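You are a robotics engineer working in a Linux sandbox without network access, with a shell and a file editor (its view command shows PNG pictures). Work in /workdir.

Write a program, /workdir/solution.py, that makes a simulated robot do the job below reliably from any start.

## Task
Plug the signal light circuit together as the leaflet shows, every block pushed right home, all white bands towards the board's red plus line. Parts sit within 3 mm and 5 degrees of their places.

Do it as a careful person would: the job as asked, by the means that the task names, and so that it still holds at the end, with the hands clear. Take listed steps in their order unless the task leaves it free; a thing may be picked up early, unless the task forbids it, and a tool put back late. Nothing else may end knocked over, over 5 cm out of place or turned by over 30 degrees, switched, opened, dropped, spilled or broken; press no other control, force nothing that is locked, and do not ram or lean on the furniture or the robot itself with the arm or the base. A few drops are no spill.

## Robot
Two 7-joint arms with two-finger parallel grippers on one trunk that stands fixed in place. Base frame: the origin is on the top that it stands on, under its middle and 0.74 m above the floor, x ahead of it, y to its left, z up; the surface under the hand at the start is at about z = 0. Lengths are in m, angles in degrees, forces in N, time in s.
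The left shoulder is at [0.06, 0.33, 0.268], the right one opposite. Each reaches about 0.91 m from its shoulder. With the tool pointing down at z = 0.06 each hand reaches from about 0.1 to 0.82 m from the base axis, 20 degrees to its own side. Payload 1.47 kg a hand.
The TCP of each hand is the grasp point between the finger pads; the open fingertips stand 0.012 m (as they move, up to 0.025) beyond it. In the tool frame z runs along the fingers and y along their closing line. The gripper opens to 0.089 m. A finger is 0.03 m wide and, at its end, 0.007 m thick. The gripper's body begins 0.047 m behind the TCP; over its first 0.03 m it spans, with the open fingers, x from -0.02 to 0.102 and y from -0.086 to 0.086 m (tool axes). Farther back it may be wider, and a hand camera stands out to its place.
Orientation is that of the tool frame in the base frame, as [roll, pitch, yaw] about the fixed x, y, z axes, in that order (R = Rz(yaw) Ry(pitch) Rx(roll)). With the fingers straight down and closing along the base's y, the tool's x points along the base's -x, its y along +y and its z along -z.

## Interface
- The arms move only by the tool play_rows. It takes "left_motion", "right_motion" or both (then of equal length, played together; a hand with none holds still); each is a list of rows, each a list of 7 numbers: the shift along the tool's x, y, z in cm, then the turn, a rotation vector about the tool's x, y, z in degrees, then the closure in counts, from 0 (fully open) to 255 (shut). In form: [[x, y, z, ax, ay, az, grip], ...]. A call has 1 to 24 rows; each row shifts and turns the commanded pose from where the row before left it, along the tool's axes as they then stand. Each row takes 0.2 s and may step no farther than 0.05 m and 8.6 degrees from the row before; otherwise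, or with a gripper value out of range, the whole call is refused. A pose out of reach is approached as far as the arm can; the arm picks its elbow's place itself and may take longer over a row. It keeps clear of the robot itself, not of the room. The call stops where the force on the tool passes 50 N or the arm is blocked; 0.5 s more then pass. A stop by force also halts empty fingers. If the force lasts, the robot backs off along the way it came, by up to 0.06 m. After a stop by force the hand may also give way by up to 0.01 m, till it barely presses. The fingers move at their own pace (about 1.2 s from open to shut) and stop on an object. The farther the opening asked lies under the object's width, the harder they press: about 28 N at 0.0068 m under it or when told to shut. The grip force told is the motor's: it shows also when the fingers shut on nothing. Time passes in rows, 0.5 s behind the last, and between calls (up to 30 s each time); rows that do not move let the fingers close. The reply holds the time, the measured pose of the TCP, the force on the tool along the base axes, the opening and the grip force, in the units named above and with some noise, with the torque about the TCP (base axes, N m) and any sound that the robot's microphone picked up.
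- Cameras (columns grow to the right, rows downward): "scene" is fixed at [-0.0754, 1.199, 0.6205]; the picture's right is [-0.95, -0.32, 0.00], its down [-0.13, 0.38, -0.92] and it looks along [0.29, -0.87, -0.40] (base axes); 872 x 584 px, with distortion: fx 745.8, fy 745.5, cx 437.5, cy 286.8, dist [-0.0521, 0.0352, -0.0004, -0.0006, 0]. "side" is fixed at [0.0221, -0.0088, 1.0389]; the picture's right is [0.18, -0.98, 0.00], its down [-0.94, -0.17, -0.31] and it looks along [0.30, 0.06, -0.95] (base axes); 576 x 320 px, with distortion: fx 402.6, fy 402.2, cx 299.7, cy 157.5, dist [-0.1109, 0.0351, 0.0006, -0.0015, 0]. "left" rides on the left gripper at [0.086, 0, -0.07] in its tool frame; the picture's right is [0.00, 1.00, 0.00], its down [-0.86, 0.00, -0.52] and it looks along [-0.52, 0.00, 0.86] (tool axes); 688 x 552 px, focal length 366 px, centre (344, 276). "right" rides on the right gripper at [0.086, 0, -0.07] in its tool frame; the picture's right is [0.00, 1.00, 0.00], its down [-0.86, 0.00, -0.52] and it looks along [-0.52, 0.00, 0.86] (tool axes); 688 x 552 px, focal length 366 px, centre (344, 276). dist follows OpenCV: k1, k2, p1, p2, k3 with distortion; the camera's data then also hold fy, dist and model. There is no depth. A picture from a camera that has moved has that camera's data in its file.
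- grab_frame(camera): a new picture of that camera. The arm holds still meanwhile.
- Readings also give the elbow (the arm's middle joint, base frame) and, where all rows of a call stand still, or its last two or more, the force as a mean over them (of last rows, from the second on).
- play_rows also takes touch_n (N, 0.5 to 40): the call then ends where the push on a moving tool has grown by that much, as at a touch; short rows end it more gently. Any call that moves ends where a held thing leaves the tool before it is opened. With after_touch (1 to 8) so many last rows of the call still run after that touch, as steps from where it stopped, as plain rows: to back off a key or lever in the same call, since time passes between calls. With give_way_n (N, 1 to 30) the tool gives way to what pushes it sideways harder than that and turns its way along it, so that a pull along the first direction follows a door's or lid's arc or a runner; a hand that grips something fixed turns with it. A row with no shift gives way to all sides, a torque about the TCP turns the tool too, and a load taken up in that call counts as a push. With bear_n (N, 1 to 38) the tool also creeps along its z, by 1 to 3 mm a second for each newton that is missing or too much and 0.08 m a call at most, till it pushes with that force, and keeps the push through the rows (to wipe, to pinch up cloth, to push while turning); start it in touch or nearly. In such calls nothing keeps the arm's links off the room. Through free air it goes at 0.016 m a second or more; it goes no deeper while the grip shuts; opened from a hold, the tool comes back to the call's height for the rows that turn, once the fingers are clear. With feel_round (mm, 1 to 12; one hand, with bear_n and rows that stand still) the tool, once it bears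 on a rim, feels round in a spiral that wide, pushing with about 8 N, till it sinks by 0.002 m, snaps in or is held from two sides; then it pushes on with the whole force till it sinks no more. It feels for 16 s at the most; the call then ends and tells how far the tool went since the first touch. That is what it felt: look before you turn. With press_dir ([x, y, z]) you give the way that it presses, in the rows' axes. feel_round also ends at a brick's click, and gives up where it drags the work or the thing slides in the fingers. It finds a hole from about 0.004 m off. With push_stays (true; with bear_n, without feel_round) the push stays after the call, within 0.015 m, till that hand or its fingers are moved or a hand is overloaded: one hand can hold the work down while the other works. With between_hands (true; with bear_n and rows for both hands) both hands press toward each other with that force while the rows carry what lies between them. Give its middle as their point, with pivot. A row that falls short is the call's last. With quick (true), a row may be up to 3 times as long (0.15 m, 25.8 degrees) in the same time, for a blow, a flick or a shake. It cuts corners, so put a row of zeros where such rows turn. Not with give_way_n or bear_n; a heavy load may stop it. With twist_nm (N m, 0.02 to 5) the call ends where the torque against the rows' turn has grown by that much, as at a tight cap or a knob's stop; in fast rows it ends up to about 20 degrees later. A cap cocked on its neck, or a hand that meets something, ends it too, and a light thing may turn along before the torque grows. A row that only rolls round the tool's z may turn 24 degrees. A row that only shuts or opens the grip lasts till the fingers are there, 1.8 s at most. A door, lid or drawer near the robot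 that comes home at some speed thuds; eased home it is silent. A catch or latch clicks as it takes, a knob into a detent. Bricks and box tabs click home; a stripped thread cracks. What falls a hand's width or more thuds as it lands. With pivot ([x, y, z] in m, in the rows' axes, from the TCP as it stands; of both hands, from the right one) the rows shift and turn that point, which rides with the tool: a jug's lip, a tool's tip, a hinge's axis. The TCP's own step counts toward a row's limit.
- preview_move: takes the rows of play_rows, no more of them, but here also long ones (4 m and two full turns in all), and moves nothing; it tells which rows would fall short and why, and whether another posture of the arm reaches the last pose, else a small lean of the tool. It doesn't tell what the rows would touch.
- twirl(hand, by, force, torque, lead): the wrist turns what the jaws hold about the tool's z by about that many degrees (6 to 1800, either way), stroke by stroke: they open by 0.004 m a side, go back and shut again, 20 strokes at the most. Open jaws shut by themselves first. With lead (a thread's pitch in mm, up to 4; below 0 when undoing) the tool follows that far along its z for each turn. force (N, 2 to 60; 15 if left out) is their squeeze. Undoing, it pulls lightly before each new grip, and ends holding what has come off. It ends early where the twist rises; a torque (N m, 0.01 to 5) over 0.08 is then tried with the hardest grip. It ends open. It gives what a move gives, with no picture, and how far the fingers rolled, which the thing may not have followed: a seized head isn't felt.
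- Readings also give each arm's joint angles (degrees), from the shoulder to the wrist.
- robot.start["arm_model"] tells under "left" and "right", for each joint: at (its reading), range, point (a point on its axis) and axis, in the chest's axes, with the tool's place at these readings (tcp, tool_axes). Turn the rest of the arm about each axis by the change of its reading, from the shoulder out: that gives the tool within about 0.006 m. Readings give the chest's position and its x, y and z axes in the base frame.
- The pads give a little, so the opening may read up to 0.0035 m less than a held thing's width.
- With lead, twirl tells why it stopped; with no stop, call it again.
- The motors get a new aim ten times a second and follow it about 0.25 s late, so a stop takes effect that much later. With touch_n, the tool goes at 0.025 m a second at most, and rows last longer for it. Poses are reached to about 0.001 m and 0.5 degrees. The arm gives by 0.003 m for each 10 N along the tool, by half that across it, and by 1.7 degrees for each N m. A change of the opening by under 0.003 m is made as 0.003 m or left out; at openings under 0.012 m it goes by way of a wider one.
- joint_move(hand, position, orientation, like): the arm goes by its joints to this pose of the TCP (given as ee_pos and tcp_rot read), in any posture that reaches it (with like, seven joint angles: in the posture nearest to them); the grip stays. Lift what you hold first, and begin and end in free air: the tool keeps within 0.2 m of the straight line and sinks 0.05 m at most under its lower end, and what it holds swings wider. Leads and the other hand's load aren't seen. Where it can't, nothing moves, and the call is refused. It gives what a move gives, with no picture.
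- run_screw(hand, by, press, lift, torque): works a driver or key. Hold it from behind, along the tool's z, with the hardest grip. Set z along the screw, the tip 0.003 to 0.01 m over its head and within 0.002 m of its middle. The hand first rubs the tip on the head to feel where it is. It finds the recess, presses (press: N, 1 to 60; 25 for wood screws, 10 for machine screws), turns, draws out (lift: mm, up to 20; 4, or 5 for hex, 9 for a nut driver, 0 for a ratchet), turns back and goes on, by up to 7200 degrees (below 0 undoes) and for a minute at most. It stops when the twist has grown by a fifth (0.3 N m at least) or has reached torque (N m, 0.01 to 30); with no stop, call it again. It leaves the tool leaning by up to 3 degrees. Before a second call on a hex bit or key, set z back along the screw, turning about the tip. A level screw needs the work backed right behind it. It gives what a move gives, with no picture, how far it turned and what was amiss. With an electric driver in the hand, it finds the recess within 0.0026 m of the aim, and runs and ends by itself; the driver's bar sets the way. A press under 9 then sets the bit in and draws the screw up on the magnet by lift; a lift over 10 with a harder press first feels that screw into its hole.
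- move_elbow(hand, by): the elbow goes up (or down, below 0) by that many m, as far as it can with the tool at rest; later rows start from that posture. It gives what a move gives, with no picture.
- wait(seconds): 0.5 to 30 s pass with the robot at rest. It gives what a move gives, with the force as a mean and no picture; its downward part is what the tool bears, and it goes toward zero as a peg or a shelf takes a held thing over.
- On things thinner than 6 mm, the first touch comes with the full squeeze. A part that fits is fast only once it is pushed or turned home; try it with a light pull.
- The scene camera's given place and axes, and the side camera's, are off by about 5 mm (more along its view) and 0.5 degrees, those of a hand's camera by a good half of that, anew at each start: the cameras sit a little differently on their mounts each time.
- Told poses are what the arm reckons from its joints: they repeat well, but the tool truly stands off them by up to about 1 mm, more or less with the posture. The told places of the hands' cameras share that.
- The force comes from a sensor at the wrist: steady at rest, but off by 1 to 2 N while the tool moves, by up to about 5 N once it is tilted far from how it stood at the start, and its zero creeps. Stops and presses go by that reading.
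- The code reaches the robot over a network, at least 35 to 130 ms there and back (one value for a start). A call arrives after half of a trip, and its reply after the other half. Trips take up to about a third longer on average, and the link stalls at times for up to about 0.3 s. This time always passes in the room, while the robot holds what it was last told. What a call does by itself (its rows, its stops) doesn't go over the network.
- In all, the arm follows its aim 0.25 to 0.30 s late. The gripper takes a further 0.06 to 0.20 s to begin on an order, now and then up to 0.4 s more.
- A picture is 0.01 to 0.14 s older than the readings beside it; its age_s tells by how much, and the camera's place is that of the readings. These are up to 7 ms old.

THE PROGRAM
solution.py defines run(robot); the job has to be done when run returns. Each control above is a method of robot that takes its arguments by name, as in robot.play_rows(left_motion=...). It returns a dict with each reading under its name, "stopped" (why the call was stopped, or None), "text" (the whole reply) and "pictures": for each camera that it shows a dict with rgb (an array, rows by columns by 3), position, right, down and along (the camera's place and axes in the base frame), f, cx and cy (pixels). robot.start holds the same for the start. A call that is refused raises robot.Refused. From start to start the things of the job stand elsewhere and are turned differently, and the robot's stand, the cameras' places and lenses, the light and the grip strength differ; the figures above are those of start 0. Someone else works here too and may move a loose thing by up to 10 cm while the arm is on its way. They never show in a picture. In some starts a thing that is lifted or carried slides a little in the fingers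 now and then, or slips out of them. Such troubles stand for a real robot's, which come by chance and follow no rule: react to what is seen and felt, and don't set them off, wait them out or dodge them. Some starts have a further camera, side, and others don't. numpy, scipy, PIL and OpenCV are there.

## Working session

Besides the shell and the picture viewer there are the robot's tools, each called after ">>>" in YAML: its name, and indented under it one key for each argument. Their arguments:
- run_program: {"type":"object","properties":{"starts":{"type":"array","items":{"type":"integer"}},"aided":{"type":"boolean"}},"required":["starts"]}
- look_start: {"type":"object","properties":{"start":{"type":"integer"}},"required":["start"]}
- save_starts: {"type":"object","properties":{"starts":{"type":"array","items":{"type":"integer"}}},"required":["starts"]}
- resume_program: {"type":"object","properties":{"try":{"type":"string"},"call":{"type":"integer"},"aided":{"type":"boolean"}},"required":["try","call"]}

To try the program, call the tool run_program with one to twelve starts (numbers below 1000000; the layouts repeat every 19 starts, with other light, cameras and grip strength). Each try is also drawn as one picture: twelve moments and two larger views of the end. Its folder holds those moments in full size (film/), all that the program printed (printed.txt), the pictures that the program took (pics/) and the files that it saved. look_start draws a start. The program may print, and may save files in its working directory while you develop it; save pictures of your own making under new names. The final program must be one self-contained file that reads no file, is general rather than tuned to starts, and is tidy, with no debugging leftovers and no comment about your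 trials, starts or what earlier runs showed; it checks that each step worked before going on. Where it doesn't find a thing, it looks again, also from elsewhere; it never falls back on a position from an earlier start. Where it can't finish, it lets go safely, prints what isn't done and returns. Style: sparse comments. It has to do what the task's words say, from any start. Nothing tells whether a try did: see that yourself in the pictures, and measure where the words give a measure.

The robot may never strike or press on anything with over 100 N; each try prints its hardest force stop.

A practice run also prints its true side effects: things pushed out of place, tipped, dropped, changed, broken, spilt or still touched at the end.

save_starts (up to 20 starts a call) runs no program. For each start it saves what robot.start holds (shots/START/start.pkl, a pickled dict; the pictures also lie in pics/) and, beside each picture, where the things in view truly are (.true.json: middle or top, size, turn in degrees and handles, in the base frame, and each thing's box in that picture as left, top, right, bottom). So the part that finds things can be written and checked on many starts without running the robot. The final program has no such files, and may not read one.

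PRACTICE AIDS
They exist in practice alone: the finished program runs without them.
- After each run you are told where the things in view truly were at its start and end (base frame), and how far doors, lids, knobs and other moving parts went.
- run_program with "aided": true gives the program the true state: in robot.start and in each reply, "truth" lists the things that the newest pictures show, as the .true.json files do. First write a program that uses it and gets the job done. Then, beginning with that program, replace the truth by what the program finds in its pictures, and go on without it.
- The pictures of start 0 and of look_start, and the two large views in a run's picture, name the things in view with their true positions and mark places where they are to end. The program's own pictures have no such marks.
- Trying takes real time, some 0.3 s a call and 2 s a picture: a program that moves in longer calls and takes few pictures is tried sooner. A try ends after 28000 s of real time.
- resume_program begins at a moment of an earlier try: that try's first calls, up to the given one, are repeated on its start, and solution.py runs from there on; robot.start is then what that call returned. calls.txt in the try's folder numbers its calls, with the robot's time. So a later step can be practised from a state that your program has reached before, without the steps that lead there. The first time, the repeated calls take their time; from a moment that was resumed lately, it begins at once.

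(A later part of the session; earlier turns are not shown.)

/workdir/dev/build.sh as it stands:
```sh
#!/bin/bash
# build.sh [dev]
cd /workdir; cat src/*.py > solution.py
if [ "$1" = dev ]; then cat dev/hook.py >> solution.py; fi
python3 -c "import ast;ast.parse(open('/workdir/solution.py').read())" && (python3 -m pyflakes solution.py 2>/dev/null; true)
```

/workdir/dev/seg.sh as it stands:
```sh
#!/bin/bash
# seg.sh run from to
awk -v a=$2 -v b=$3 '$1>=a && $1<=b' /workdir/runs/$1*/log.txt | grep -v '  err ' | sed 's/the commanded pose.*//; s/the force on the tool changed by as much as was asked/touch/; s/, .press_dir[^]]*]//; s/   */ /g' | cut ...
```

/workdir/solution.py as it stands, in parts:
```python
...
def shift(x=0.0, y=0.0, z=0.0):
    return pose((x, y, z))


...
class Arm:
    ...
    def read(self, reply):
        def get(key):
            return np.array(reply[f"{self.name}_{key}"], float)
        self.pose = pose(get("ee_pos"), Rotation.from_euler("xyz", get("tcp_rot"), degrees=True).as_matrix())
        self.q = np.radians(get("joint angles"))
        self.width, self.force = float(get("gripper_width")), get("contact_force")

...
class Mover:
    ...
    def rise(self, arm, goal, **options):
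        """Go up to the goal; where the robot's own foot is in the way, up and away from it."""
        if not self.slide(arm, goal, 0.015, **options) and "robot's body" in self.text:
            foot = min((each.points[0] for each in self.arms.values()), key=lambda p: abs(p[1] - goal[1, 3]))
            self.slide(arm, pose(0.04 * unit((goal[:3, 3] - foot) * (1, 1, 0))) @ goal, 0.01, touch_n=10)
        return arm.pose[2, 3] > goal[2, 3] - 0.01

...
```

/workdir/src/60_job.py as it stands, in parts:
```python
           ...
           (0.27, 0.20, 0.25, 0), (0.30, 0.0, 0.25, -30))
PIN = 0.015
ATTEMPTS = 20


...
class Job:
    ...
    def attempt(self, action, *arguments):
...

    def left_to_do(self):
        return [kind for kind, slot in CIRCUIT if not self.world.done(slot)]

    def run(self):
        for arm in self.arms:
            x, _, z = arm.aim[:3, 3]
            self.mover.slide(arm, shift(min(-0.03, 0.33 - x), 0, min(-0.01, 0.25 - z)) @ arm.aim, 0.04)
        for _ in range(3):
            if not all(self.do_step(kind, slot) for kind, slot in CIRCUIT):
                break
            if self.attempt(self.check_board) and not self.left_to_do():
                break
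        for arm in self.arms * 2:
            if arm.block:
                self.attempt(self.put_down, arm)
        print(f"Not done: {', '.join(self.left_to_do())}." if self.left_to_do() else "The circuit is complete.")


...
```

View /workdir/runs/038_start151/film.png

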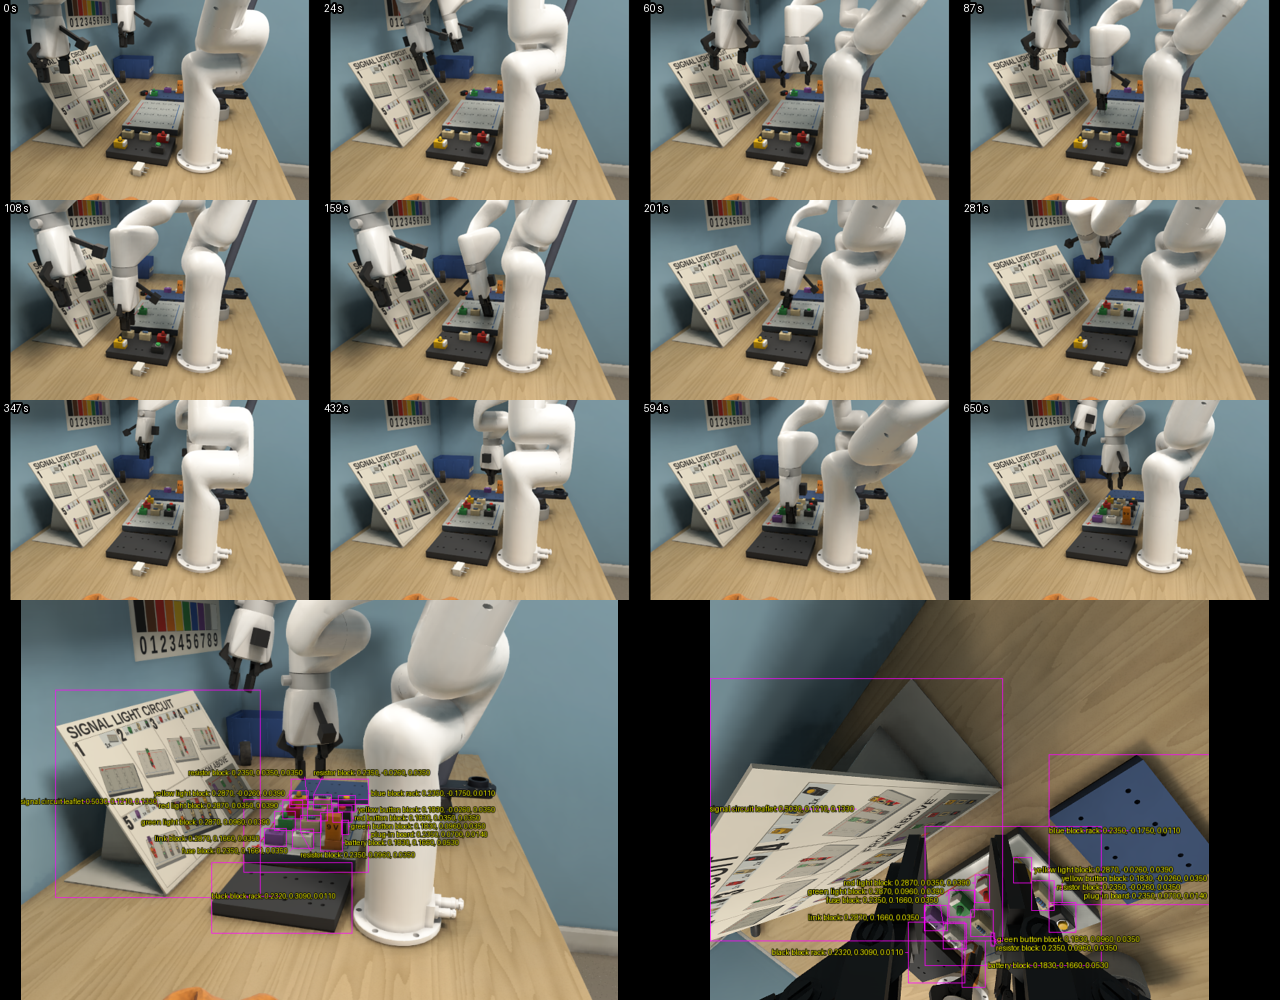

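```bash
cd /workdir && dev/seg.sh 038_start2166 172 215; echo; dev/seg.sh 038_start1938 115 175
```

```text
 172 265.9 rows left 1 [ 0. -0. -0.15 0. 0. 0. ] 255 {} -> [0.3634, 0.0846, 0.0572] [-0.9, 2.8, 2.2] 0.0209 
 173 267.2 rows left 1 [0. 0. 0. 0. 0. 0.] 171 {} -> [0.3636, 0.0834, 0.0569] [0.2, 0.1, 0.0] 0.0287 
 174 268.8 rows left 5 [ 0.01 -0.02 -6.76 0. 0. 0. ] 171 {} -> [0.3632, 0.0842, 0.1246] [0.1, -0.3, 0.5] 0.0287 
 176 270.0 home [32] resistor True z-0.7 e0.49 b0.77 m0.60 s1.00
 176 270.0 take right red button pass c1.8 at [ 0.4527 -0.1887 0.0105]
 177 271.8 rows right 1 [0. 0. 0. 0. 0. 0.] 117 {} -> [0.3202, -0.0463, 0.2986] [1.6, 1.4, -2.5] 0.0487 
 178 276.6 joint right [ 0.453 -0.189 0.125] [ 20 -1 0 137 0 44 -105] off 5.0 0.0487 
 180 277.7 again 33 red button True [ 0. 0.4 -0.6 -0.1 0. 0. ] e0.63 b0.84 m0.80 s1.00
 181 281.3 rows right 3 [ 0.06 0.05 6.69 -0. 0. -0.12] 117 {'touch_n': 6} -> [0.4525, -0.1883, 0.0578] [0.2, -0.1, 0.1] 0.0487 
 182 283.1 rows right 3 [0. 0. 3. 0. 0. 0.] 117 {'touch_n': 6} -> [0.4524, -0.1883, 0.0283] [0.2, 0.4, 0.2] 0.0487 
 183 284.7 rows right 1 [0. 0. 0. 0. 0. 0.] 255 {} -> [0.4524, -0.1883, 0.0283] [0.3, 0.3, 0.1] 0.0 
 184 286.4 rows right 1 [0. 0. 0. 0. 0. 0.] 117 {} -> [0.4524, -0.1883, 0.0282] [0.2, 0.1, 0.1] 0.0481 
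 184 286.4 TROUBLE take the right hand did not get hold of the red button
 184 286.4 recover
 186 292.0 rows right 7 [-0. 0. -9.69 0. 0. 0. ] 117 {'touch_n': 25} -> [0.4527, -0.1884, 0.1248] [-0.3, -0.1, 0.1] 0.0481 
 186 292.0 survey red button 
 187 293.6 rows left 1 [0. 0. 0. 0. 0. 0.] 0 {} -> [0.3635, 0.0841, 0.1244] [0.2, 0.0, 0.4] 0.0884 
 188 297.9 joint left [0.256 0.1 0.22 ] [ 42 -23 0 140 11 75 -142] off 2.0 0.0884 
 191 300.5 joint left [0.256 0.32 0.22 ] [ 35 -49 -26 152 -14 89 -158] off 0.0 0.0884 
 194 303.3 joint left [0.416 0.32 0.22 ] [ 59 -16 -53 126 -11 79 -168] off 2.0 0.0884 
 197 306.4 joint left [0.416 0.1 0.22 ] [ 35 2 -6 114 8 77 -154] off 9.0 0.0884 
 200 309.3 rows right 1 [0. 0. 0. 0. 0. 0.] 0 {} -> [0.453, -0.1885, 0.1247] [0.4, -0.2, 0.2] 0.0884 
 201 311.0 joint right [ 0.255 -0.1 0.22 ] [ 42 -24 0 140 11 75 -142] off 0.0 0.0884 
 204 314.4 joint right [ 0.255 -0.32 0.22 ] [ 32 -48 -24 152 -13 88 -160] off 1.0 0.0884 
 207 317.9 joint right [ 0.415 -0.32 0.22 ] [ 59 -16 -53 126 -11 79 -168] off 2.0 0.0884 
 210 320.4 joint left [0.256 0.126 0.22 ] [ 48 -10 -2 128 0 91 -154] off 4.0 0.0884 
 211 322.1 joint right [ 0.415 -0.1 0.22 ] [ 36 2 -7 114 8 77 -154] off 9.0 0.0884 
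 213 323.2 board 34 True [-0.3 -1. 0. 0. 0. 0.2]
 213 323.2 take right red button pass c1.7 at [ 0.4629 -0.2689 0.0105]
 214 333.7 rows right 1 [0. 0. 0. 0. 0. 0.] 117 {} -> [0.4144, -0.1, 0.2202] [-0.4, 0.1, 0.1] 0.0484 
 215 335.3 joint right [ 0.463 -0.269 0.125] [ 9 -3 0 139 0 44 -116] off 2.0 0.0484 

 115 166.7 joint left [ 0.062 -0.044 0.258] [ 53 -36 36 142 15 57 34] off 0.0 0.0287 
 116 167.9 joint left [0.228 0.076 0.407] [ 53 -58 12 143 -12 65 41] off 2.0 0.0287 
 117 171.4 joint left [0.246 0.063 0.987] [ 46 -15 7 45 -1 57 22] off 1.0 0.0287 
 118 174.0 joint right [0.212 0.098 0.421] [ 54 -25 18 119 -5 58 -22] off 1.0 0.0444 
 119 176.2 joint right [0.207 0.327 0.125] [78 47 -1 65 1 68 13] off 0.0 0.0444 
 121 177.2 flip red light 0.121
 121 177.2 again 23 red light True [0. 0.1 0.1 0.3 0. 0. ] e0.58 b0.86 m0.86 s1.00
 122 180.7 rows right 3 [-0.01 0. 6.69 -0. 0. -0.34] 129 {'touch_n': 6} -> [0.2071, 0.3263, 0.0585] [0.0, -0.3, 0.0] 0.0444 
 123 182.2 rows right 3 [0. 0. 3. 0. 0. 0.] 129 {'touch_n': 6} -> [0.2071, 0.326, 0.0393] [0.2, -0.3, 0.1] 0.0444 right hand out of reach, approached as far as the arm can: row 3 (row 3: the arm would meet the robot's body; short 
 123 182.2 TROUBLE take the right hand's goal is out of reach
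 123 182.2 recover
 125 188.1 rows right 6 [-0.01 0.01 -8.54 0. 0. 0. ] 129 {'touch_n': 25} -> [0.2073, 0.3267, 0.1245] [0.2, -0.2, -0.2] 0.0444 
 125 188.1 drag right red light None c0.5 at [0.2122 0.3373 0.0105]
 126 191.2 rows right 1 [0. 0. 0. 0. 0. 0.] 255 {} -> [0.2072, 0.3266, 0.1235] [-0.2, -0.3, -0.2] 0.0 
 127 192.1 joint right [0.212 0.337 0.125] [77 51 0 59 0 70 13] off 0.0 0.0 
 129 193.2 flip red light -0.000
 129 193.2 again 24 red light False [ 0. 0. 0. -0. 0. -0.] e-0.21 b0.01 m0.01 s1.00
 129 193.2 TROUBLE drag the red light is not where it was
 129 193.2 recover
 130 194.5 survey red light 
 131 196.1 rows left 1 [0. 0. 0. 0. 0. 0.] 0 {} -> [0.2457, 0.0637, 0.9866] [-0.3, 0.4, 0.3] 0.0884 
 132 198.3 joint right [0.226 0.155 0.436] [62 -8 11 98 -5 70 13] off 3.0 0.0 
 133 200.8 joint right [0.28 0.042 0.888] [46 -9 9 50 4 63 13] off 1.0 0.0 
 134 204.5 joint right [ 0.084 -0.047 0.29 ] [ 65 -20 7 126 15 97 30] off 2.0 0.0 
 135 206.8 joint right [ 0.32 -0.257 0.246] [ 22 -6 -9 122 2 103 13] off 0.0 0.0 
 136 209.2 joint left [0.151 0.034 0.619] [ 69 -38 -3 97 12 88 16] off 2.0 0.0884 
 137 213.1 joint left [0.255 0.099 0.22 ] [ 42 -23 0 140 11 75 -142] off 1.0 0.0884 
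 140 215.7 joint left [0.255 0.319 0.22 ] [ 32 -48 -24 152 -13 88 -160] off 1.0 0.0884 
 143 218.6 joint left [0.415 0.319 0.22 ] [ 59 -16 -53 126 -11 79 -168] off 2.0 0.0884 
 146 221.4 joint left [0.415 0.099 0.22 ] [ 36 2 -6 114 8 77 -154] off 8.0 0.0884 
 149 225.3 rows right 1 [0. 0. 0. 0. 0. 0.] 0 {} -> [0.32, -0.2576, 0.2458] [-0.3, -0.3, 0.7] 0.0884 
 150 229.1 joint right [ 0.255 -0.1 0.22 ] [ 42 -24 0 140 11 75 -142] off 1.0 0.0884 
 153 232.3 joint right [ 0.255 -0.32 0.22 ] [ 32 -48 -24 152 -13 88 -160] off 1.0 0.0884 
 156 235.7 joint right [ 0.415 -0.32 0.22 ] [ 59 -16 -53 126 -11 79 -168] off 2.0 0.0884 
 159 238.1 joint left [0.309 0.148 0.233] [ 30 -7 7 123 -1 93 -154] off 2.0 0.0884 
 160 240.6 joint right [ 0.415 -0.1 0.22 ] [ 36 2 -7 114 8 77 -154] off 10.0 0.0884 
 162 241.7 board 25 True [-0.1 -1.1 0. 0. 0. 0.2]
 162 241.7 take left red light pass c2.4 at [0.195 0.432 0.0105]
 163 252.0 rows left 1 [0. 0. 0. 0. 0. 0.] 117 {} -> [0.3094, 0.1486, 0.2323] [-0.4, 0.3, -0.3] 0.0485 
 164 256.1 joint left [0.199 0.441 0.126] [-45 -43 1 168 6 69 17] off 0.0 0.0485 
 166 257.1 flip red light 0.106
 166 257.1 again 33 red light True [ 0. -0.2 0.5 0.3 0. 0. ] e0.62 b0.91 m0.91 s1.00
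 167 260.6 rows left 3 [ 1.69 0.02 6.52 -0.08 0. -0.31] 117 {'touch_n': 6} -> [0.1987, 0.4402, 0.0591] [0.0, -0.1, 0.1] 0.0485 
 168 262.4 rows left 3 [ 0. -0. 3. 0. 0. 0.] 117 {'touch_n': 6} -> [0.1954, 0.4332, 0.0298] [0.0, 0.1, 0.3] 0.0485 
 169 263.8 rows left 1 [0. 0. 0. 0. 0. 0.] 255 {} -> [0.1953, 0.4332, 0.0298] [-0.3, -0.1, 0.6] 0.036 
 170 265.9 rows left 8 [ -2.81 0. -10.49 0. 0. 0. ] 255 {} -> [0.1957, 0.433, 0.1381] [0.1, 0.0, -0.1] 0.036 
 170 265.9 hand_over left 
 171 267.6 rows right 1 [0. 0. 0. 0. 0. 0.] 160 {} -> [0.4151, -0.0999, 0.2201] [-0.3, 0.2, 0.2] 0.0332 
 172 270.1 joint left [0.32 0.007 0.24 ] [ 36 -26 -2 156 83 46 62] off 1.0 0.036 
 173 274.7 joint right [ 0.32 -0.074 0.294] [ 34 -40 -8 153 44 53 4] off 1.0 0.0332 
```

```bash
cd /workdir && python3 - <<'E'
p='src/60_job.py'
s=open(p).read()
old='''        for arm in self.arms * 2:
            if arm.block:
                self.attempt(self.put_down, arm)
        print('''
new='''        self.stand_clear()
        print('''
assert old in s
s=s.replace(old,new)
old='''    def left_to_do(self):
'''
new='''    def stand_clear(self):
        for arm in self.arms * 2:
            if arm.block:
                self.attempt(self.put_down, arm)
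        for arm in self.arms:
            if arm.aim[2, 3] < CLEAR_HEIGHT - 0.03:
                self.mover.rise(arm, shift(z=CLEAR_HEIGHT - arm.aim[2, 3]) @ arm.aim, touch_n=10)

    def left_to_do(self):
'''
s=s.replace(old,new)
s=s.replace('''PIN = 0.015
ATTEMPTS''','''PIN = 0.015
CLEAR_HEIGHT = 0.22
ATTEMPTS''')
open(p,'w').write(s)
E
dev/build.sh; awk 'length>120{print FILENAME": "FNR": "length}' solution.py; wc -l solution.py
python3 - <<'E'
import ast,re,collections
src=open('/workdir/solution.py').read(); t=ast.parse(src)
words=collections.Counter(re.findall(r'[A-Za-z_][A-Za-z_0-9]*',src))
names=set()
for n in ast.walk(t):
    if isinstance(n,(ast.FunctionDef,ast.ClassDef)): names.add(n.name)
    if isinstance(n,ast.Name) and isinstance(n.ctx,ast.Store): names.add(n.id)
    if isinstance(n,ast.Attribute) and isinstance(n.ctx,ast.Store): names.add(n.attr)
    if isinstance(n,ast.arg): names.add(n.arg)
print('once:',[n for n in names if words[n]<2])
# unused locals / args per function
for f in ast.walk(t):
    if isinstance(f,ast.FunctionDef):
        st={n.id for n in ast.walk(f) if isinstance(n,ast.Name) and isinstance(n.ctx,ast.Store)}|{a.arg for a in f.args.args}
        ld={n.id for n in ast.walk(f) if isinstance(n,ast.Name) and isinstance(n.ctx,ast.Load)}
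        u=st-ld-{'_','self'}
        if u: print(f.name,u)
# attributes stored but never read
st={n.attr for n in ast.walk(t) if isinstance(n,ast.Attribute) and isinstance(n.ctx,ast.Store)}
ld={n.attr for n in ast.walk(t) if isinstance(n,ast.Attribute) and isinstance(n.ctx,ast.Load)}
print('attrs',st-ld)
E
grep -nE "open\(|pickle|truth|import " solution.py; grep -nE "^\s*#" solution.py
```

```text
1870 solution.py
once: []
attrs set()
6:import itertools
7:import math
8:from collections import namedtuple
9:from functools import cached_property
11:import cv2
12:import numpy as np
13:from scipy.optimize import least_squares
14:from scipy.spatial.transform import Rotation
22:# ---------------------------------------------------------------- poses
105:# ---------------------------------------------------------------- the arms
109:# Walls and shelf, each as near as the robot may stand to them.
334:# ---------------------------------------------------------------- moving
337:# Hands travel above all that may stand on the table, wherever it has got to.
541:# ---------------------------------------------------------------- what the things look like
543:# Hue (degrees), saturation and value: each range fades out over the margin that follows it.
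544:# They hold for pictures that are scaled so that the bare board reads BOARD_GREY.
649:# The leaflet's steps: which block goes where on the board, whose y points to the red line.
660:# The frames of the board and the racks lie on their tops.
699:# ---------------------------------------------------------------- seeing
924:# ---------------------------------------------------------------- where things are
928:# A block at rest: upright, on either side or on either end.
1275:# ---------------------------------------------------------------- choosing how to take a block
1277:# The tool's pose is in the block's frame. A block is held to "plug" it in, to "pass" it on or to "shift" it.
1500:# ---------------------------------------------------------------- the job
1502:# Where a hand's camera looks from: x, y towards its own side, z, and the turn of the tool about the vertical.
1531:    # Looking
1611:    # Handling
1788:    # The steps
```

>>> run_program:
  starts: [160,161,162,163,164,165,166,167,168,169]

```text
start 160: the program ran to its end; ended at 721 s after 469 calls; force stops 0; side effects: none; picture: runs/039_start160/film.png
truly, at the start (base frame, m): plug-in board middle [0.247, 0.001, 0.014], turned 15.0 degrees; battery block middle [0.185, -0.348, 0.01], turned 133.0 degrees; fuse block middle [0.285, 0.252, 0.029], turned -92.0 degrees; link block middle [0.285, -0.307, 0.029], turned -90.0 degrees; green button block middle [0.227, 0.254, 0.029], turned -92.0 degrees; resistor block middle [0.341, 0.186, 0.029], turned -92.0 degrees; green light block middle [0.395, -0.242, 0.011], turned 86.0 degrees; red button block middle [0.343, -0.307, 0.029], turned -90.0 degrees; resistor block middle [0.163, -0.237, 0.011], turned 88.0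 degrees; red light block middle [0.142, 0.192, 0.011], turned -159.0 degrees; yellow button block middle [0.315, -0.187, 0.011], turned 99.0 degrees; resistor block middle [0.283, 0.188, 0.029], turned -92.0 degrees; yellow light block middle [0.343, 0.25, 0.033], turned 88.0 degrees; blue block rack middle [0.285, -0.275, 0.011], turned -90.0 degrees; signal circuit leaflet middle [0.547, -0.029, 0.133], turned -85.0 degrees; black block rack middle [0.284, 0.22, 0.011], turned -92.0 degrees
truly, at the end (base frame, m): plug-in board middle [0.247, 0.001, 0.014], turned 15.0 degrees; battery block middle [0.167, -0.073, 0.053], turned 15.0 degrees; fuse block middle [0.154, -0.023, 0.035], turned -165.0 degrees; link block middle [0.141, 0.027, 0.035], turned 15.0 degrees; green button block middle [0.235, -0.055, 0.035], turned -165.0 degrees; resistor block middle [0.281, 0.01, 0.035], turned -165.0 degrees; green light block middle [0.209, 0.045, 0.039], turned 15.0 degrees; red button block middle [0.294, -0.04, 0.035], turned 15.0 degrees; resistor block middle [0.34, 0.026, 0.035], turned -165.0 degrees; red light block middle [0.268, 0.06, 0.039], turned 15.0 degrees; yellow button block middle [0.353, -0.025, 0.035], turned 15.0 degrees; resistor block middle [0.222, -0.005, 0.035], turned -165.0 degrees; yellow light block middle [0.327, 0.076, 0.039], turned 15.0 degrees; blue block rack middle [0.285, -0.275, 0.011], turned -90.0 degrees; signal circuit leaflet middle [0.547, -0.029, 0.133], turned -85.0 degrees; black block rack middle [0.284, 0.22, 0.011], turned -92.0 degrees
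Starting afresh: the board is not where it was.
The circuit is complete.

start 161: the program ran to its end; ended at 673 s after 439 calls; force stops 0; side effects: none; picture: runs/039_start161/film.png
truly, at the start (base frame, m): plug-in board middle [0.335, 0.07, 0.014], turned -90.0 degrees; battery block middle [0.257, -0.207, 0.047], turned -90.0 degrees; fuse block middle [0.335, 0.347, 0.029], turned -90.0 degrees; link block middle [0.386, -0.276, 0.011], turned 122.0 degrees; green button block middle [0.277, 0.347, 0.029], turned -90.0 degrees; resistor block middle [0.393, 0.283, 0.029], turned -90.0 degrees; green light block middle [0.425, -0.103, 0.011], turned 177.0 degrees; red button block middle [0.442, -0.209, 0.011], turned -173.0 degrees; resistor block middle [0.257, -0.143, 0.029], turned -90.0 degrees; red light block middle [0.221, 0.299, 0.011], turned 94.0 degrees; yellow button block middle [0.358, -0.089, 0.011], turned -11.0 degrees; resistor block middle [0.335, 0.283, 0.029], turned -90.0 degrees; yellow light block middle [0.343, 0.42, 0.011], turned -28.0 degrees; black block rack middle [0.335, 0.315, 0.011], turned -90.0 degrees; blue block rack middle [0.315, -0.175, 0.011], turned -90.0 degrees; signal circuit leaflet middle [0.588, 0.175, 0.133], turned -85.0 degrees
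truly, at the end (base frame, m): plug-in board middle [0.335, 0.07, 0.014], turned -90.0 degrees; battery block middle [0.283, 0.166, 0.053], turned -90.0 degrees; fuse block middle [0.335, 0.166, 0.035], turned -90.0 degrees; link block middle [0.387, 0.166, 0.036], turned -90.0 degrees; green button block middle [0.283, 0.096, 0.035], turned -90.0 degrees; resistor block middle [0.335, 0.096, 0.035], turned -90.0 degrees; green light block middle [0.387, 0.096, 0.039], turned -90.0 degrees; red button block middle [0.283, 0.035, 0.035], turned -90.0 degrees; resistor block middle [0.335, -0.026, 0.035], turned -90.0 degrees; red light block middle [0.387, 0.035, 0.039], turned -90.0 degrees; yellow button block middle [0.283, -0.026, 0.035], turned -90.0 degrees; resistor block middle [0.335, 0.035, 0.035], turned -90.0 degrees; yellow light block middle [0.387, -0.026, 0.039], turned -90.0 degrees; signal circuit leaflet middle [0.588, 0.175, 0.133], turned -85.0 degrees; blue block rack middle [0.315, -0.175, 0.011], turned -90.0 degrees; black block rack middle [0.335, 0.315, 0.011], turned -90.0 degrees
The circuit is complete.

start 162: the program ran to its end; ended at 645 s after 431 calls; force stops 0; side effects: none; picture: runs/039_start162/film.png
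truly, at the start (base frame, m): plug-in board middle [0.335, 0.07, 0.014], turned -90.0 degrees; battery block middle [0.219, -0.186, 0.01], turned 89.0 degrees; fuse block middle [0.335, 0.347, 0.029], turned -90.0 degrees; link block middle [0.344, -0.205, 0.029], turned -92.0 degrees; green button block middle [0.277, 0.347, 0.029], turned -90.0 degrees; resistor block middle [0.393, 0.283, 0.029], turned -90.0 degrees; green light block middle [0.404, -0.142, 0.033], turned -92.0 degrees; red button block middle [0.402, -0.206, 0.029], turned -92.0 degrees; resistor block middle [0.158, -0.103, 0.011], turned -37.0 degrees; red light block middle [0.277, 0.283, 0.033], turned 90.0 degrees; yellow button block middle [0.346, -0.141, 0.029], turned -92.0 degrees; resistor block middle [0.335, 0.283, 0.029], turned -90.0 degrees; yellow light block middle [0.481, 0.341, 0.011], turned -170.0 degrees; blue block rack middle [0.345, -0.173, 0.011], turned -92.0 degrees; signal circuit leaflet middle [0.611, 0.081, 0.133], turned -91.0 degrees; black block rack middle [0.335, 0.315, 0.011], turned -90.0 degrees
truly, at the end (base frame, m): plug-in board middle [0.335, 0.07, 0.014], turned -90.0 degrees; battery block middle [0.283, 0.166, 0.053], turned -90.0 degrees; fuse block middle [0.335, 0.166, 0.035], turned -90.0 degrees; link block middle [0.387, 0.166, 0.035], turned -90.0 degrees; green button block middle [0.283, 0.096, 0.035], turned -90.0 degrees; resistor block middle [0.335, 0.096, 0.035], turned -90.0 degrees; green light block middle [0.387, 0.096, 0.039], turned -90.0 degrees; red button block middle [0.283, 0.035, 0.035], turned -90.0 degrees; resistor block middle [0.335, -0.026, 0.035], turned 90.0 degrees; red light block middle [0.387, 0.035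, 0.039], turned -90.0 degrees; yellow button block middle [0.283, -0.026, 0.035], turned -90.0 degrees; resistor block middle [0.335, 0.035, 0.035], turned -90.0 degrees; yellow light block middle [0.387, -0.026, 0.039], turned -90.0 degrees; signal circuit leaflet middle [0.611, 0.081, 0.133], turned -91.0 degrees; blue block rack middle [0.345, -0.173, 0.011], turned -92.0 degrees; black block rack middle [0.335, 0.315, 0.011], turned -90.0 degrees
Starting afresh: the left hand did not get hold of the resistor.
The circuit is complete.

start 163: the program ran to its end; ended at 835 s after 557 calls; force stops 0; side effects: none; picture: runs/039_start163/film.png
truly, at the start (base frame, m): plug-in board middle [0.335, 0.07, 0.014], turned -90.0 degrees; battery block middle [0.184, -0.246, 0.01], turned -25.0 degrees; fuse block middle [0.335, 0.347, 0.029], turned -90.0 degrees; link block middle [0.344, -0.219, 0.029], turned -86.0 degrees; green button block middle [0.277, 0.347, 0.029], turned -90.0 degrees; resistor block middle [0.449, 0.294, 0.011], turned -71.0 degrees; green light block middle [0.397, -0.15, 0.033], turned -86.0 degrees; red button block middle [0.401, -0.214, 0.029], turned -86.0 degrees; resistor block middle [0.209, -0.173, 0.011], turned -56.0 degrees; red light block middle [0.277, 0.283, 0.033], turned 90.0 degrees; yellow button block middle [0.339, -0.155, 0.029], turned -86.0 degrees; resistor block middle [0.335, 0.283, 0.029], turned -90.0 degrees; yellow light block middle [0.411, 0.438, 0.011], turned 142.0 degrees; signal circuit leaflet middle [0.58, 0.03, 0.133], turned -85.0 degrees; black block rack middle [0.335, 0.315, 0.011], turned -90.0 degrees; blue block rack middle [0.341, -0.187, 0.011], turned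 -86.0 degrees
truly, at the end (base frame, m): plug-in board middle [0.335, 0.07, 0.014], turned -90.0 degrees; battery block middle [0.283, 0.166, 0.053], turned -90.0 degrees; fuse block middle [0.335, 0.166, 0.035], turned -90.0 degrees; link block middle [0.387, 0.166, 0.035], turned -90.0 degrees; green button block middle [0.283, 0.096, 0.035], turned -90.0 degrees; resistor block middle [0.335, -0.026, 0.035], turned 90.0 degrees; green light block middle [0.387, 0.096, 0.039], turned -90.0 degrees; red button block middle [0.283, 0.035, 0.035], turned -90.0 degrees; resistor block middle [0.335, 0.035, 0.035], turned 90.0 degrees; red light block middle [0.387, 0.035, 0.039], turned -90.0 degrees; yellow button block middle [0.283, -0.026, 0.035], turned -90.0 degrees; resistor block middle [0.335, 0.096, 0.035], turned -90.0 degrees; yellow light block middle [0.387, -0.026, 0.039], turned -90.0 degrees; signal circuit leaflet middle [0.58, 0.03, 0.133], turned -85.0 degrees; blue block rack middle [0.341, -0.187, 0.011], turned -86.0 degrees; black block rack middle [0.335, 0.315, 0.011], turned -90.0 degrees
Not done: green light, resistor, battery.

start 164: the program ran to its end; ended at 516 s after 337 calls; force stops 0; side effects: none; picture: runs/039_start164/film.png
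truly, at the start (base frame, m): plug-in board middle [0.335, 0.07, 0.014], turned -90.0 degrees; battery block middle [0.217, -0.24, 0.01], turned 84.0 degrees; fuse block middle [0.335, 0.347, 0.029], turned -90.0 degrees; link block middle [0.346, -0.217, 0.029], turned -87.0 degrees; green button block middle [0.277, 0.347, 0.029], turned -90.0 degrees; resistor block middle [0.393, 0.283, 0.029], turned -90.0 degrees; green light block middle [0.395, -0.093, 0.011], turned 107.0 degrees; red button block middle [0.404, -0.214, 0.029], turned -87.0 degrees; resistor block middle [0.228, -0.143, 0.011], turned 113.0 degrees; red light block middle [0.235, 0.237, 0.011], turned 93.0 degrees; yellow button block middle [0.343, -0.153, 0.029], turned -87.0 degrees; resistor block middle [0.335, 0.283, 0.029], turned -90.0 degrees; yellow light block middle [0.393, 0.347, 0.033], turned 90.0 degrees; signal circuit leaflet middle [0.592, 0.002, 0.133], turned -89.0 degrees; black block rack middle [0.335, 0.315, 0.011], turned -90.0 degrees; blue block rack middle [0.344, -0.185, 0.011], turned -87.0 degrees
truly, at the end (base frame, m): plug-in board middle [0.335, 0.07, 0.014], turned -90.0 degrees; battery block middle [0.217, -0.24, 0.01], turned 84.0 degrees; fuse block middle [0.335, 0.347, 0.029], turned -90.0 degrees; link block middle [0.346, -0.217, 0.029], turned -87.0 degrees; green button block middle [0.277, 0.347, 0.029], turned -90.0 degrees; resistor block middle [0.393, 0.283, 0.029], turned -90.0 degrees; green light block middle [0.355, 0.096, 0.046], turned 95.0 degrees; red button block middle [0.404, -0.214, 0.029], turned -87.0 degrees; resistor block middle [0.228, -0.143, 0.011], turned 113.0 degrees; red light block middle [0.235, 0.237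, 0.011], turned 93.0 degrees; yellow button block middle [0.343, -0.153, 0.029], turned -87.0 degrees; resistor block middle [0.335, 0.283, 0.029], turned -90.0 degrees; yellow light block middle [0.393, 0.347, 0.033], turned 90.0 degrees; blue block rack middle [0.344, -0.185, 0.011], turned -87.0 degrees; signal circuit leaflet middle [0.592, 0.002, 0.133], turned -89.0 degrees; black block rack middle [0.335, 0.315, 0.011], turned -90.0 degrees
Starting afresh: stopped (left hand): the held thing left the tool.
Starting afresh: the green light is not where it was.
Starting afresh: the green light is not in its place.
Starting afresh: the green light is not in its place.
Starting afresh: the green light is not in its place.
Starting afresh: the green light is not in its place.
Starting afresh: there is no way to take the green light.
Not done: green light, resistor, green button, red light, resistor, red button, yellow light, resistor, yellow button, link, fuse, battery.

start 165: the program ran to its end; ended at 594 s after 389 calls; force stops 0; side effects: none; picture: runs/039_start165/film.png
truly, at the start (base frame, m): plug-in board middle [0.335, 0.02, 0.014], turned -90.0 degrees; battery block middle [0.214, -0.333, 0.01], turned -46.0 degrees; fuse block middle [0.335, 0.297, 0.029], turned -90.0 degrees; link block middle [0.339, -0.248, 0.029], turned -93.0 degrees; green button block middle [0.277, 0.297, 0.029], turned -90.0 degrees; resistor block middle [0.393, 0.233, 0.029], turned -90.0 degrees; green light block middle [0.4, -0.187, 0.033], turned -93.0 degrees; red button block middle [0.396, -0.251, 0.029], turned -93.0 degrees; resistor block middle [0.166, -0.149, 0.011], turned -136.0 degrees; red light block middle [0.199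, 0.23, 0.011], turned 81.0 degrees; yellow button block middle [0.342, -0.184, 0.029], turned -93.0 degrees; resistor block middle [0.335, 0.233, 0.029], turned -90.0 degrees; yellow light block middle [0.393, 0.297, 0.033], turned 90.0 degrees; signal circuit leaflet middle [0.608, 0.138, 0.133], turned -92.0 degrees; black block rack middle [0.335, 0.265, 0.011], turned -90.0 degrees; blue block rack middle [0.34, -0.216, 0.011], turned -93.0 degrees
truly, at the end (base frame, m): plug-in board middle [0.335, 0.02, 0.014], turned -90.0 degrees; battery block middle [0.283, 0.116, 0.053], turned -90.0 degrees; fuse block middle [0.335, 0.116, 0.035], turned -90.0 degrees; link block middle [0.387, 0.116, 0.035], turned -90.0 degrees; green button block middle [0.283, 0.046, 0.035], turned -90.0 degrees; resistor block middle [0.335, 0.046, 0.035], turned -90.0 degrees; green light block middle [0.387, 0.046, 0.039], turned -90.0 degrees; red button block middle [0.283, -0.015, 0.035], turned -90.0 degrees; resistor block middle [0.335, -0.076, 0.035], turned 90.0 degrees; red light block middle [0.387, -0.015, 0.039], turned -90.0 degrees; yellow button block middle [0.283, -0.076, 0.035], turned -90.0 degrees; resistor block middle [0.335, -0.015, 0.035], turned -90.0 degrees; yellow light block middle [0.387, -0.076, 0.039], turned -90.0 degrees; blue block rack middle [0.34, -0.216, 0.011], turned -93.0 degrees; signal circuit leaflet middle [0.608, 0.138, 0.133], turned -92.0 degrees; flux tub middle [0.507, 0.13, 0.943], turned -90.0 degrees
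The circuit is complete.

start 166: the program ran to its end; ended at 738 s after 473 calls; force stops 0; side effects: none; picture: runs/039_start166/film.png
truly, at the start (base frame, m): plug-in board middle [0.299, 0.067, 0.014], turned -42.0 degrees; battery block middle [0.215, -0.237, 0.01], turned -94.0 degrees; fuse block middle [0.335, 0.347, 0.029], turned -90.0 degrees; link block middle [0.335, -0.207, 0.029], turned -90.0 degrees; green button block middle [0.277, 0.347, 0.029], turned -90.0 degrees; resistor block middle [0.393, 0.283, 0.029], turned -90.0 degrees; green light block middle [0.393, -0.143, 0.033], turned -90.0 degrees; red button block middle [0.401, -0.295, 0.011], turned -78.0 degrees; resistor block middle [0.277, -0.143, 0.029], turned -90.0 degrees; red light block middle [0.184, 0.277, 0.011], turned 140.0 degrees; yellow button block middle [0.335, -0.143, 0.029], turned -90.0 degrees; resistor block middle [0.335, 0.283, 0.029], turned -90.0 degrees; yellow light block middle [0.386, 0.444, 0.011], turned -28.0 degrees; signal circuit leaflet middle [0.608, -0.004, 0.133], turned -89.0 degrees; black block rack middle [0.335, 0.315, 0.011], turned -90.0 degrees; blue block rack middle [0.335, -0.175, 0.011], turned -90.0 degrees
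truly, at the end (base frame, m): plug-in board middle [0.299, 0.066, 0.014], turned -42.0 degrees; battery block middle [0.192, 0.091, 0.053], turned -42.0 degrees; fuse block middle [0.227, 0.13, 0.035], turned 138.0 degrees; link block middle [0.262, 0.169, 0.035], turned -42.0 degrees; green button block middle [0.245, 0.044, 0.035], turned -42.0 degrees; resistor block middle [0.325, 0.043, 0.035], turned -42.0 degrees; green light block middle [0.314, 0.122, 0.039], turned -42.0 degrees; red button block middle [0.29, 0.004, 0.035], turned 138.0 degrees; resistor block middle [0.279, 0.083, 0.035], turned -42.0 degrees; red light block middle [0.359, 0.081, 0.039], turned -42.0 degrees; yellow button block middle [0.336, -0.037, 0.035], turned -42.0 degrees; resistor block middle [0.37, 0.002, 0.035], turned -42.0 degrees; yellow light block middle [0.405, 0.041, 0.039], turned -42.0 degrees; signal circuit leaflet middle [0.608, -0.004, 0.133], turned -89.0 degrees; blue block rack middle [0.335, -0.175, 0.011], turned -90.0 degrees; black block rack middle [0.335, 0.315, 0.011], turned -90.0 degrees
Starting afresh: the right hand did not get hold of the red button.
Starting afresh: the right hand did not get up.
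The circuit is complete.

start 167: the program ran to its end; ended at 531 s after 354 calls; force stops 0; side effects: none; picture: runs/039_start167/film.png
truly, at the start (base frame, m): plug-in board middle [0.304, 0.076, 0.014], turned -14.0 degrees; battery block middle [0.265, -0.19, 0.047], turned -93.0 degrees; fuse block middle [0.335, 0.347, 0.029], turned -90.0 degrees; link block middle [0.323, -0.193, 0.029], turned -93.0 degrees; green button block middle [0.277, 0.347, 0.029], turned -90.0 degrees; resistor block middle [0.393, 0.283, 0.029], turned -90.0 degrees; green light block middle [0.44, -0.098, 0.011], turned -82.0 degrees; red button block middle [0.381, -0.196, 0.029], turned -93.0 degrees; resistor block middle [0.269, -0.126, 0.029], turned -93.0 degrees; red light block middle [0.191, 0.284, 0.011], turned 151.0 degrees; yellow button block middle [0.327, -0.129, 0.029], turned -93.0 degrees; resistor block middle [0.335, 0.283, 0.029], turned -90.0 degrees; yellow light block middle [0.393, 0.347, 0.033], turned 90.0 degrees; signal circuit leaflet middle [0.583, 0.009, 0.133], turned -93.0 degrees; black block rack middle [0.335, 0.315, 0.011], turned -90.0 degrees; blue block rack middle [0.325, -0.161, 0.011], turned -93.0 degrees
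truly, at the end (base frame, m): plug-in board middle [0.302, 0.076, 0.014], turned -14.0 degrees; battery block middle [0.197, 0.048, 0.053], turned -14.0 degrees; fuse block middle [0.209, 0.098, 0.035], turned 166.0 degrees; link block middle [0.222, 0.149, 0.035], turned -14.0 degrees; green button block middle [0.265, 0.032, 0.035], turned 166.0 degrees; resistor block middle [0.277, 0.082, 0.035], turned 166.0 degrees; green light block middle [0.29, 0.132, 0.039], turned -14.0 degrees; red button block middle [0.324, 0.017, 0.035], turned -14.0 degrees; resistor block middle [0.396, 0.053, 0.035], turned -14.0 degrees; red light block middle [0.349, 0.118, 0.039], turned -14.0 degrees; yellow button block middle [0.383, 0.003, 0.035], turned -14.0 degrees; resistor block middle [0.336, 0.067, 0.035], turned 166.0 degrees; yellow light block middle [0.408, 0.103, 0.039], turned -14.0 degrees; signal circuit leaflet middle [0.583, 0.009, 0.133], turned -93.0 degrees; blue block rack middle [0.325, -0.161, 0.011], turned -93.0 degrees; black block rack middle [0.335, 0.315, 0.011], turned -90.0 degrees
The circuit is complete.

start 168: the program ran to its end; ended at 559 s after 374 calls; force stops 0; side effects: none; picture: runs/039_start168/film.png
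truly, at the start (base frame, m): plug-in board middle [0.329, 0.0, 0.014], turned 179.0 degrees; battery block middle [0.183, -0.265, 0.01], turned -120.0 degrees; fuse block middle [0.335, 0.284, 0.029], turned -88.0 degrees; link block middle [0.335, -0.257, 0.029], turned -90.0 degrees; green button block middle [0.277, 0.282, 0.029], turned -88.0 degrees; resistor block middle [0.395, 0.222, 0.029], turned -88.0 degrees; green light block middle [0.393, -0.193, 0.033], turned -90.0 degrees; red button block middle [0.393, -0.257, 0.029], turned -90.0 degrees; resistor block middle [0.153, -0.174, 0.011], turned -166.0 degrees; red light block middle [0.185, 0.206, 0.011], turned -78.0 degrees; yellow button block middle [0.335, -0.193, 0.029], turned -90.0 degrees; resistor block middle [0.337, 0.22, 0.029], turned -88.0 degrees; yellow light block middle [0.393, 0.286, 0.033], turned 92.0 degrees; blue block rack middle [0.335, -0.225, 0.011], turned -90.0 degrees; black block rack middle [0.336, 0.252, 0.011], turned -88.0 degrees; signal circuit leaflet middle [0.6, 0.05, 0.133], turned -91.0 degrees
truly, at the end (base frame, m): plug-in board middle [0.329, 0.0, 0.014], turned 179.0 degrees; battery block middle [0.426, 0.051, 0.053], turned 179.0 degrees; fuse block middle [0.425, -0.002, 0.035], turned 179.0 degrees; link block middle [0.424, -0.053, 0.035], turned -1.0 degrees; green button block middle [0.356, 0.052, 0.035], turned 179.0 degrees; resistor block middle [0.355, -0.001, 0.035], turned 179.0 degrees; green light block middle [0.354, -0.052, 0.039], turned 179.0 degrees; red button block middle [0.295, 0.053, 0.035], turned -1.0 degrees; resistor block middle [0.233, 0.002, 0.035], turned 179.0 degrees; red light block middle [0.293, -0.051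, 0.039], turned 179.0 degrees; yellow button block middle [0.234, 0.054, 0.035], turned -1.0 degrees; resistor block middle [0.294, 0.001, 0.035], turned 179.0 degrees; yellow light block middle [0.232, -0.05, 0.039], turned 179.0 degrees; blue block rack middle [0.335, -0.225, 0.011], turned -90.0 degrees; signal circuit leaflet middle [0.6, 0.05, 0.133], turned -91.0 degrees; black block rack middle [0.336, 0.252, 0.011], turned -88.0 degrees
The circuit is complete.

start 169: the program ran to its end; ended at 925 s after 595 calls; force stops 0; side effects: none; picture: runs/039_start169/film.png
truly, at the start (base frame, m): plug-in board middle [0.335, 0.07, 0.014], turned -90.0 degrees; battery block middle [0.157, -0.181, 0.01], turned 61.0 degrees; fuse block middle [0.31, 0.417, 0.011], turned -151.0 degrees; link block middle [0.295, -0.275, 0.011], turned -34.0 degrees; green button block middle [0.277, 0.347, 0.029], turned -90.0 degrees; resistor block middle [0.393, 0.283, 0.029], turned -90.0 degrees; green light block middle [0.406, -0.129, 0.033], turned -87.0 degrees; red button block middle [0.409, -0.193, 0.029], turned -87.0 degrees; resistor block middle [0.216, -0.105, 0.011], turned -53.0 degrees; red light block middle [0.2, 0.294, 0.011], turned 4.0 degrees; yellow button block middle [0.348, -0.132, 0.029], turned -87.0 degrees; resistor block middle [0.335, 0.283, 0.029], turned -90.0 degrees; yellow light block middle [0.46, 0.338, 0.011], turned -114.0 degrees; black block rack middle [0.335, 0.315, 0.011], turned -90.0 degrees; blue block rack middle [0.349, -0.164, 0.011], turned -87.0 degrees; signal circuit leaflet middle [0.582, 0.026, 0.133], turned -94.0 degrees
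truly, at the end (base frame, m): plug-in board middle [0.335, 0.07, 0.014], turned -90.0 degrees; battery block middle [0.282, 0.166, 0.053], turned -90.0 degrees; fuse block middle [0.335, 0.166, 0.035], turned 90.0 degrees; link block middle [0.388, 0.166, 0.036], turned 90.0 degrees; green button block middle [0.283, 0.096, 0.035], turned -90.0 degrees; resistor block middle [0.335, 0.096, 0.035], turned -90.0 degrees; green light block middle [0.387, 0.096, 0.039], turned -90.0 degrees; red button block middle [0.283, 0.035, 0.035], turned -90.0 degrees; resistor block middle [0.335, -0.026, 0.035], turned -90.0 degrees; red light block middle [0.387, 0.035, 0.039], turned -90.0 degrees; yellow button block middle [0.283, -0.026, 0.035], turned -90.0 degrees; resistor block middle [0.335, 0.035, 0.035], turned -90.0 degrees; yellow light block middle [0.387, -0.026, 0.039], turned -90.0 degrees; blue block rack middle [0.349, -0.164, 0.011], turned -87.0 degrees; signal circuit leaflet middle [0.582, 0.026, 0.133], turned -94.0 degrees; black block rack middle [0.335, 0.315, 0.011], turned -90.0 degrees
Starting afresh: the pictures of the board do not agree.
Starting afresh: the pictures of the board do not agree.
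Starting afresh: the pictures of the board do not agree.
The circuit is complete.
```

View /workdir/runs/039_start164/film.png

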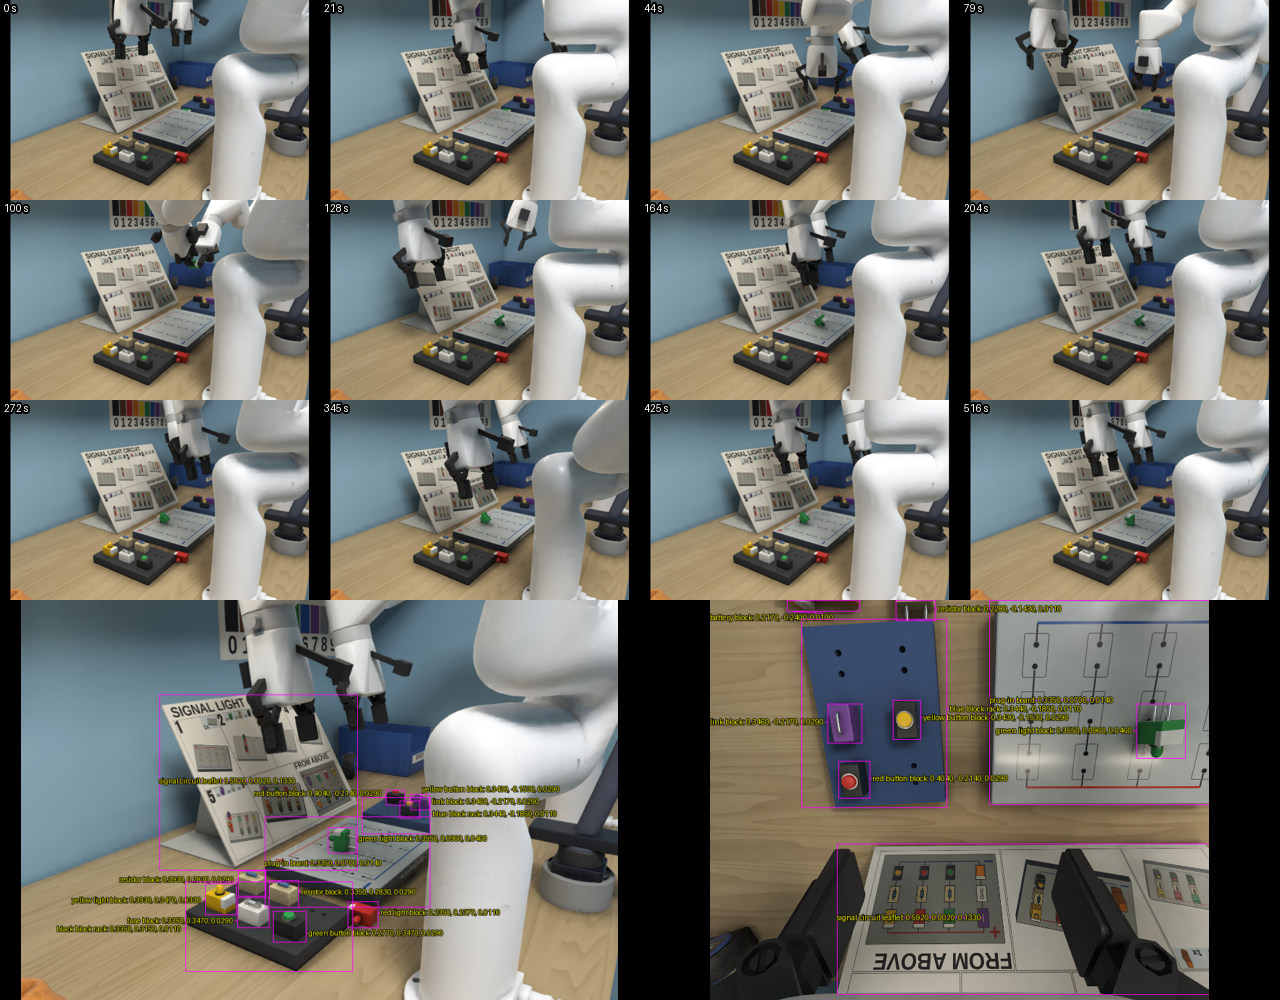

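```bash
cd /workdir; cp -r src /tmp/src_039; ls runs/039_start164 runs/039_start164/pics | head -30; ls runs/039_start164/pics | wc -l; head -20 runs/039_start164/calls.txt | cut -c1-200
```

```text
runs/039_start164:
calls.txt
film
film.png
pics
printed.txt
solution.py

runs/039_start164/pics:
000_left.json
000_left.png
000_right.json
000_right.png
000_scene.json
000_scene.png
000_side.json
000_side.png
006_left.json
006_left.png
009_left.json
009_left.png
013_left.json
013_left.png
016_left.json
016_left.png
020_right.json
020_right.png
023_right.json
023_right.png
027_right.json
168
1 1.0 s play_rows
2 2.2 s play_rows
3 4.2 s joint_move
4 5.2 s wait
5 5.3 s grab_frame
6 7.4 s joint_move
7 8.5 s wait
8 8.6 s grab_frame
9 10.8 s joint_move
10 11.9 s wait
11 12.2 s grab_frame
12 14.7 s joint_move
13 15.8 s wait
14 15.8 s grab_frame
15 17.0 s joint_move
16 18.1 s wait
17 18.2 s grab_frame
18 19.7 s joint_move
19 20.8 s wait
20 20.9 s grab_frame
```

```bash
cd /workdir && dev/build.sh dev
```

```text
(no output)
```

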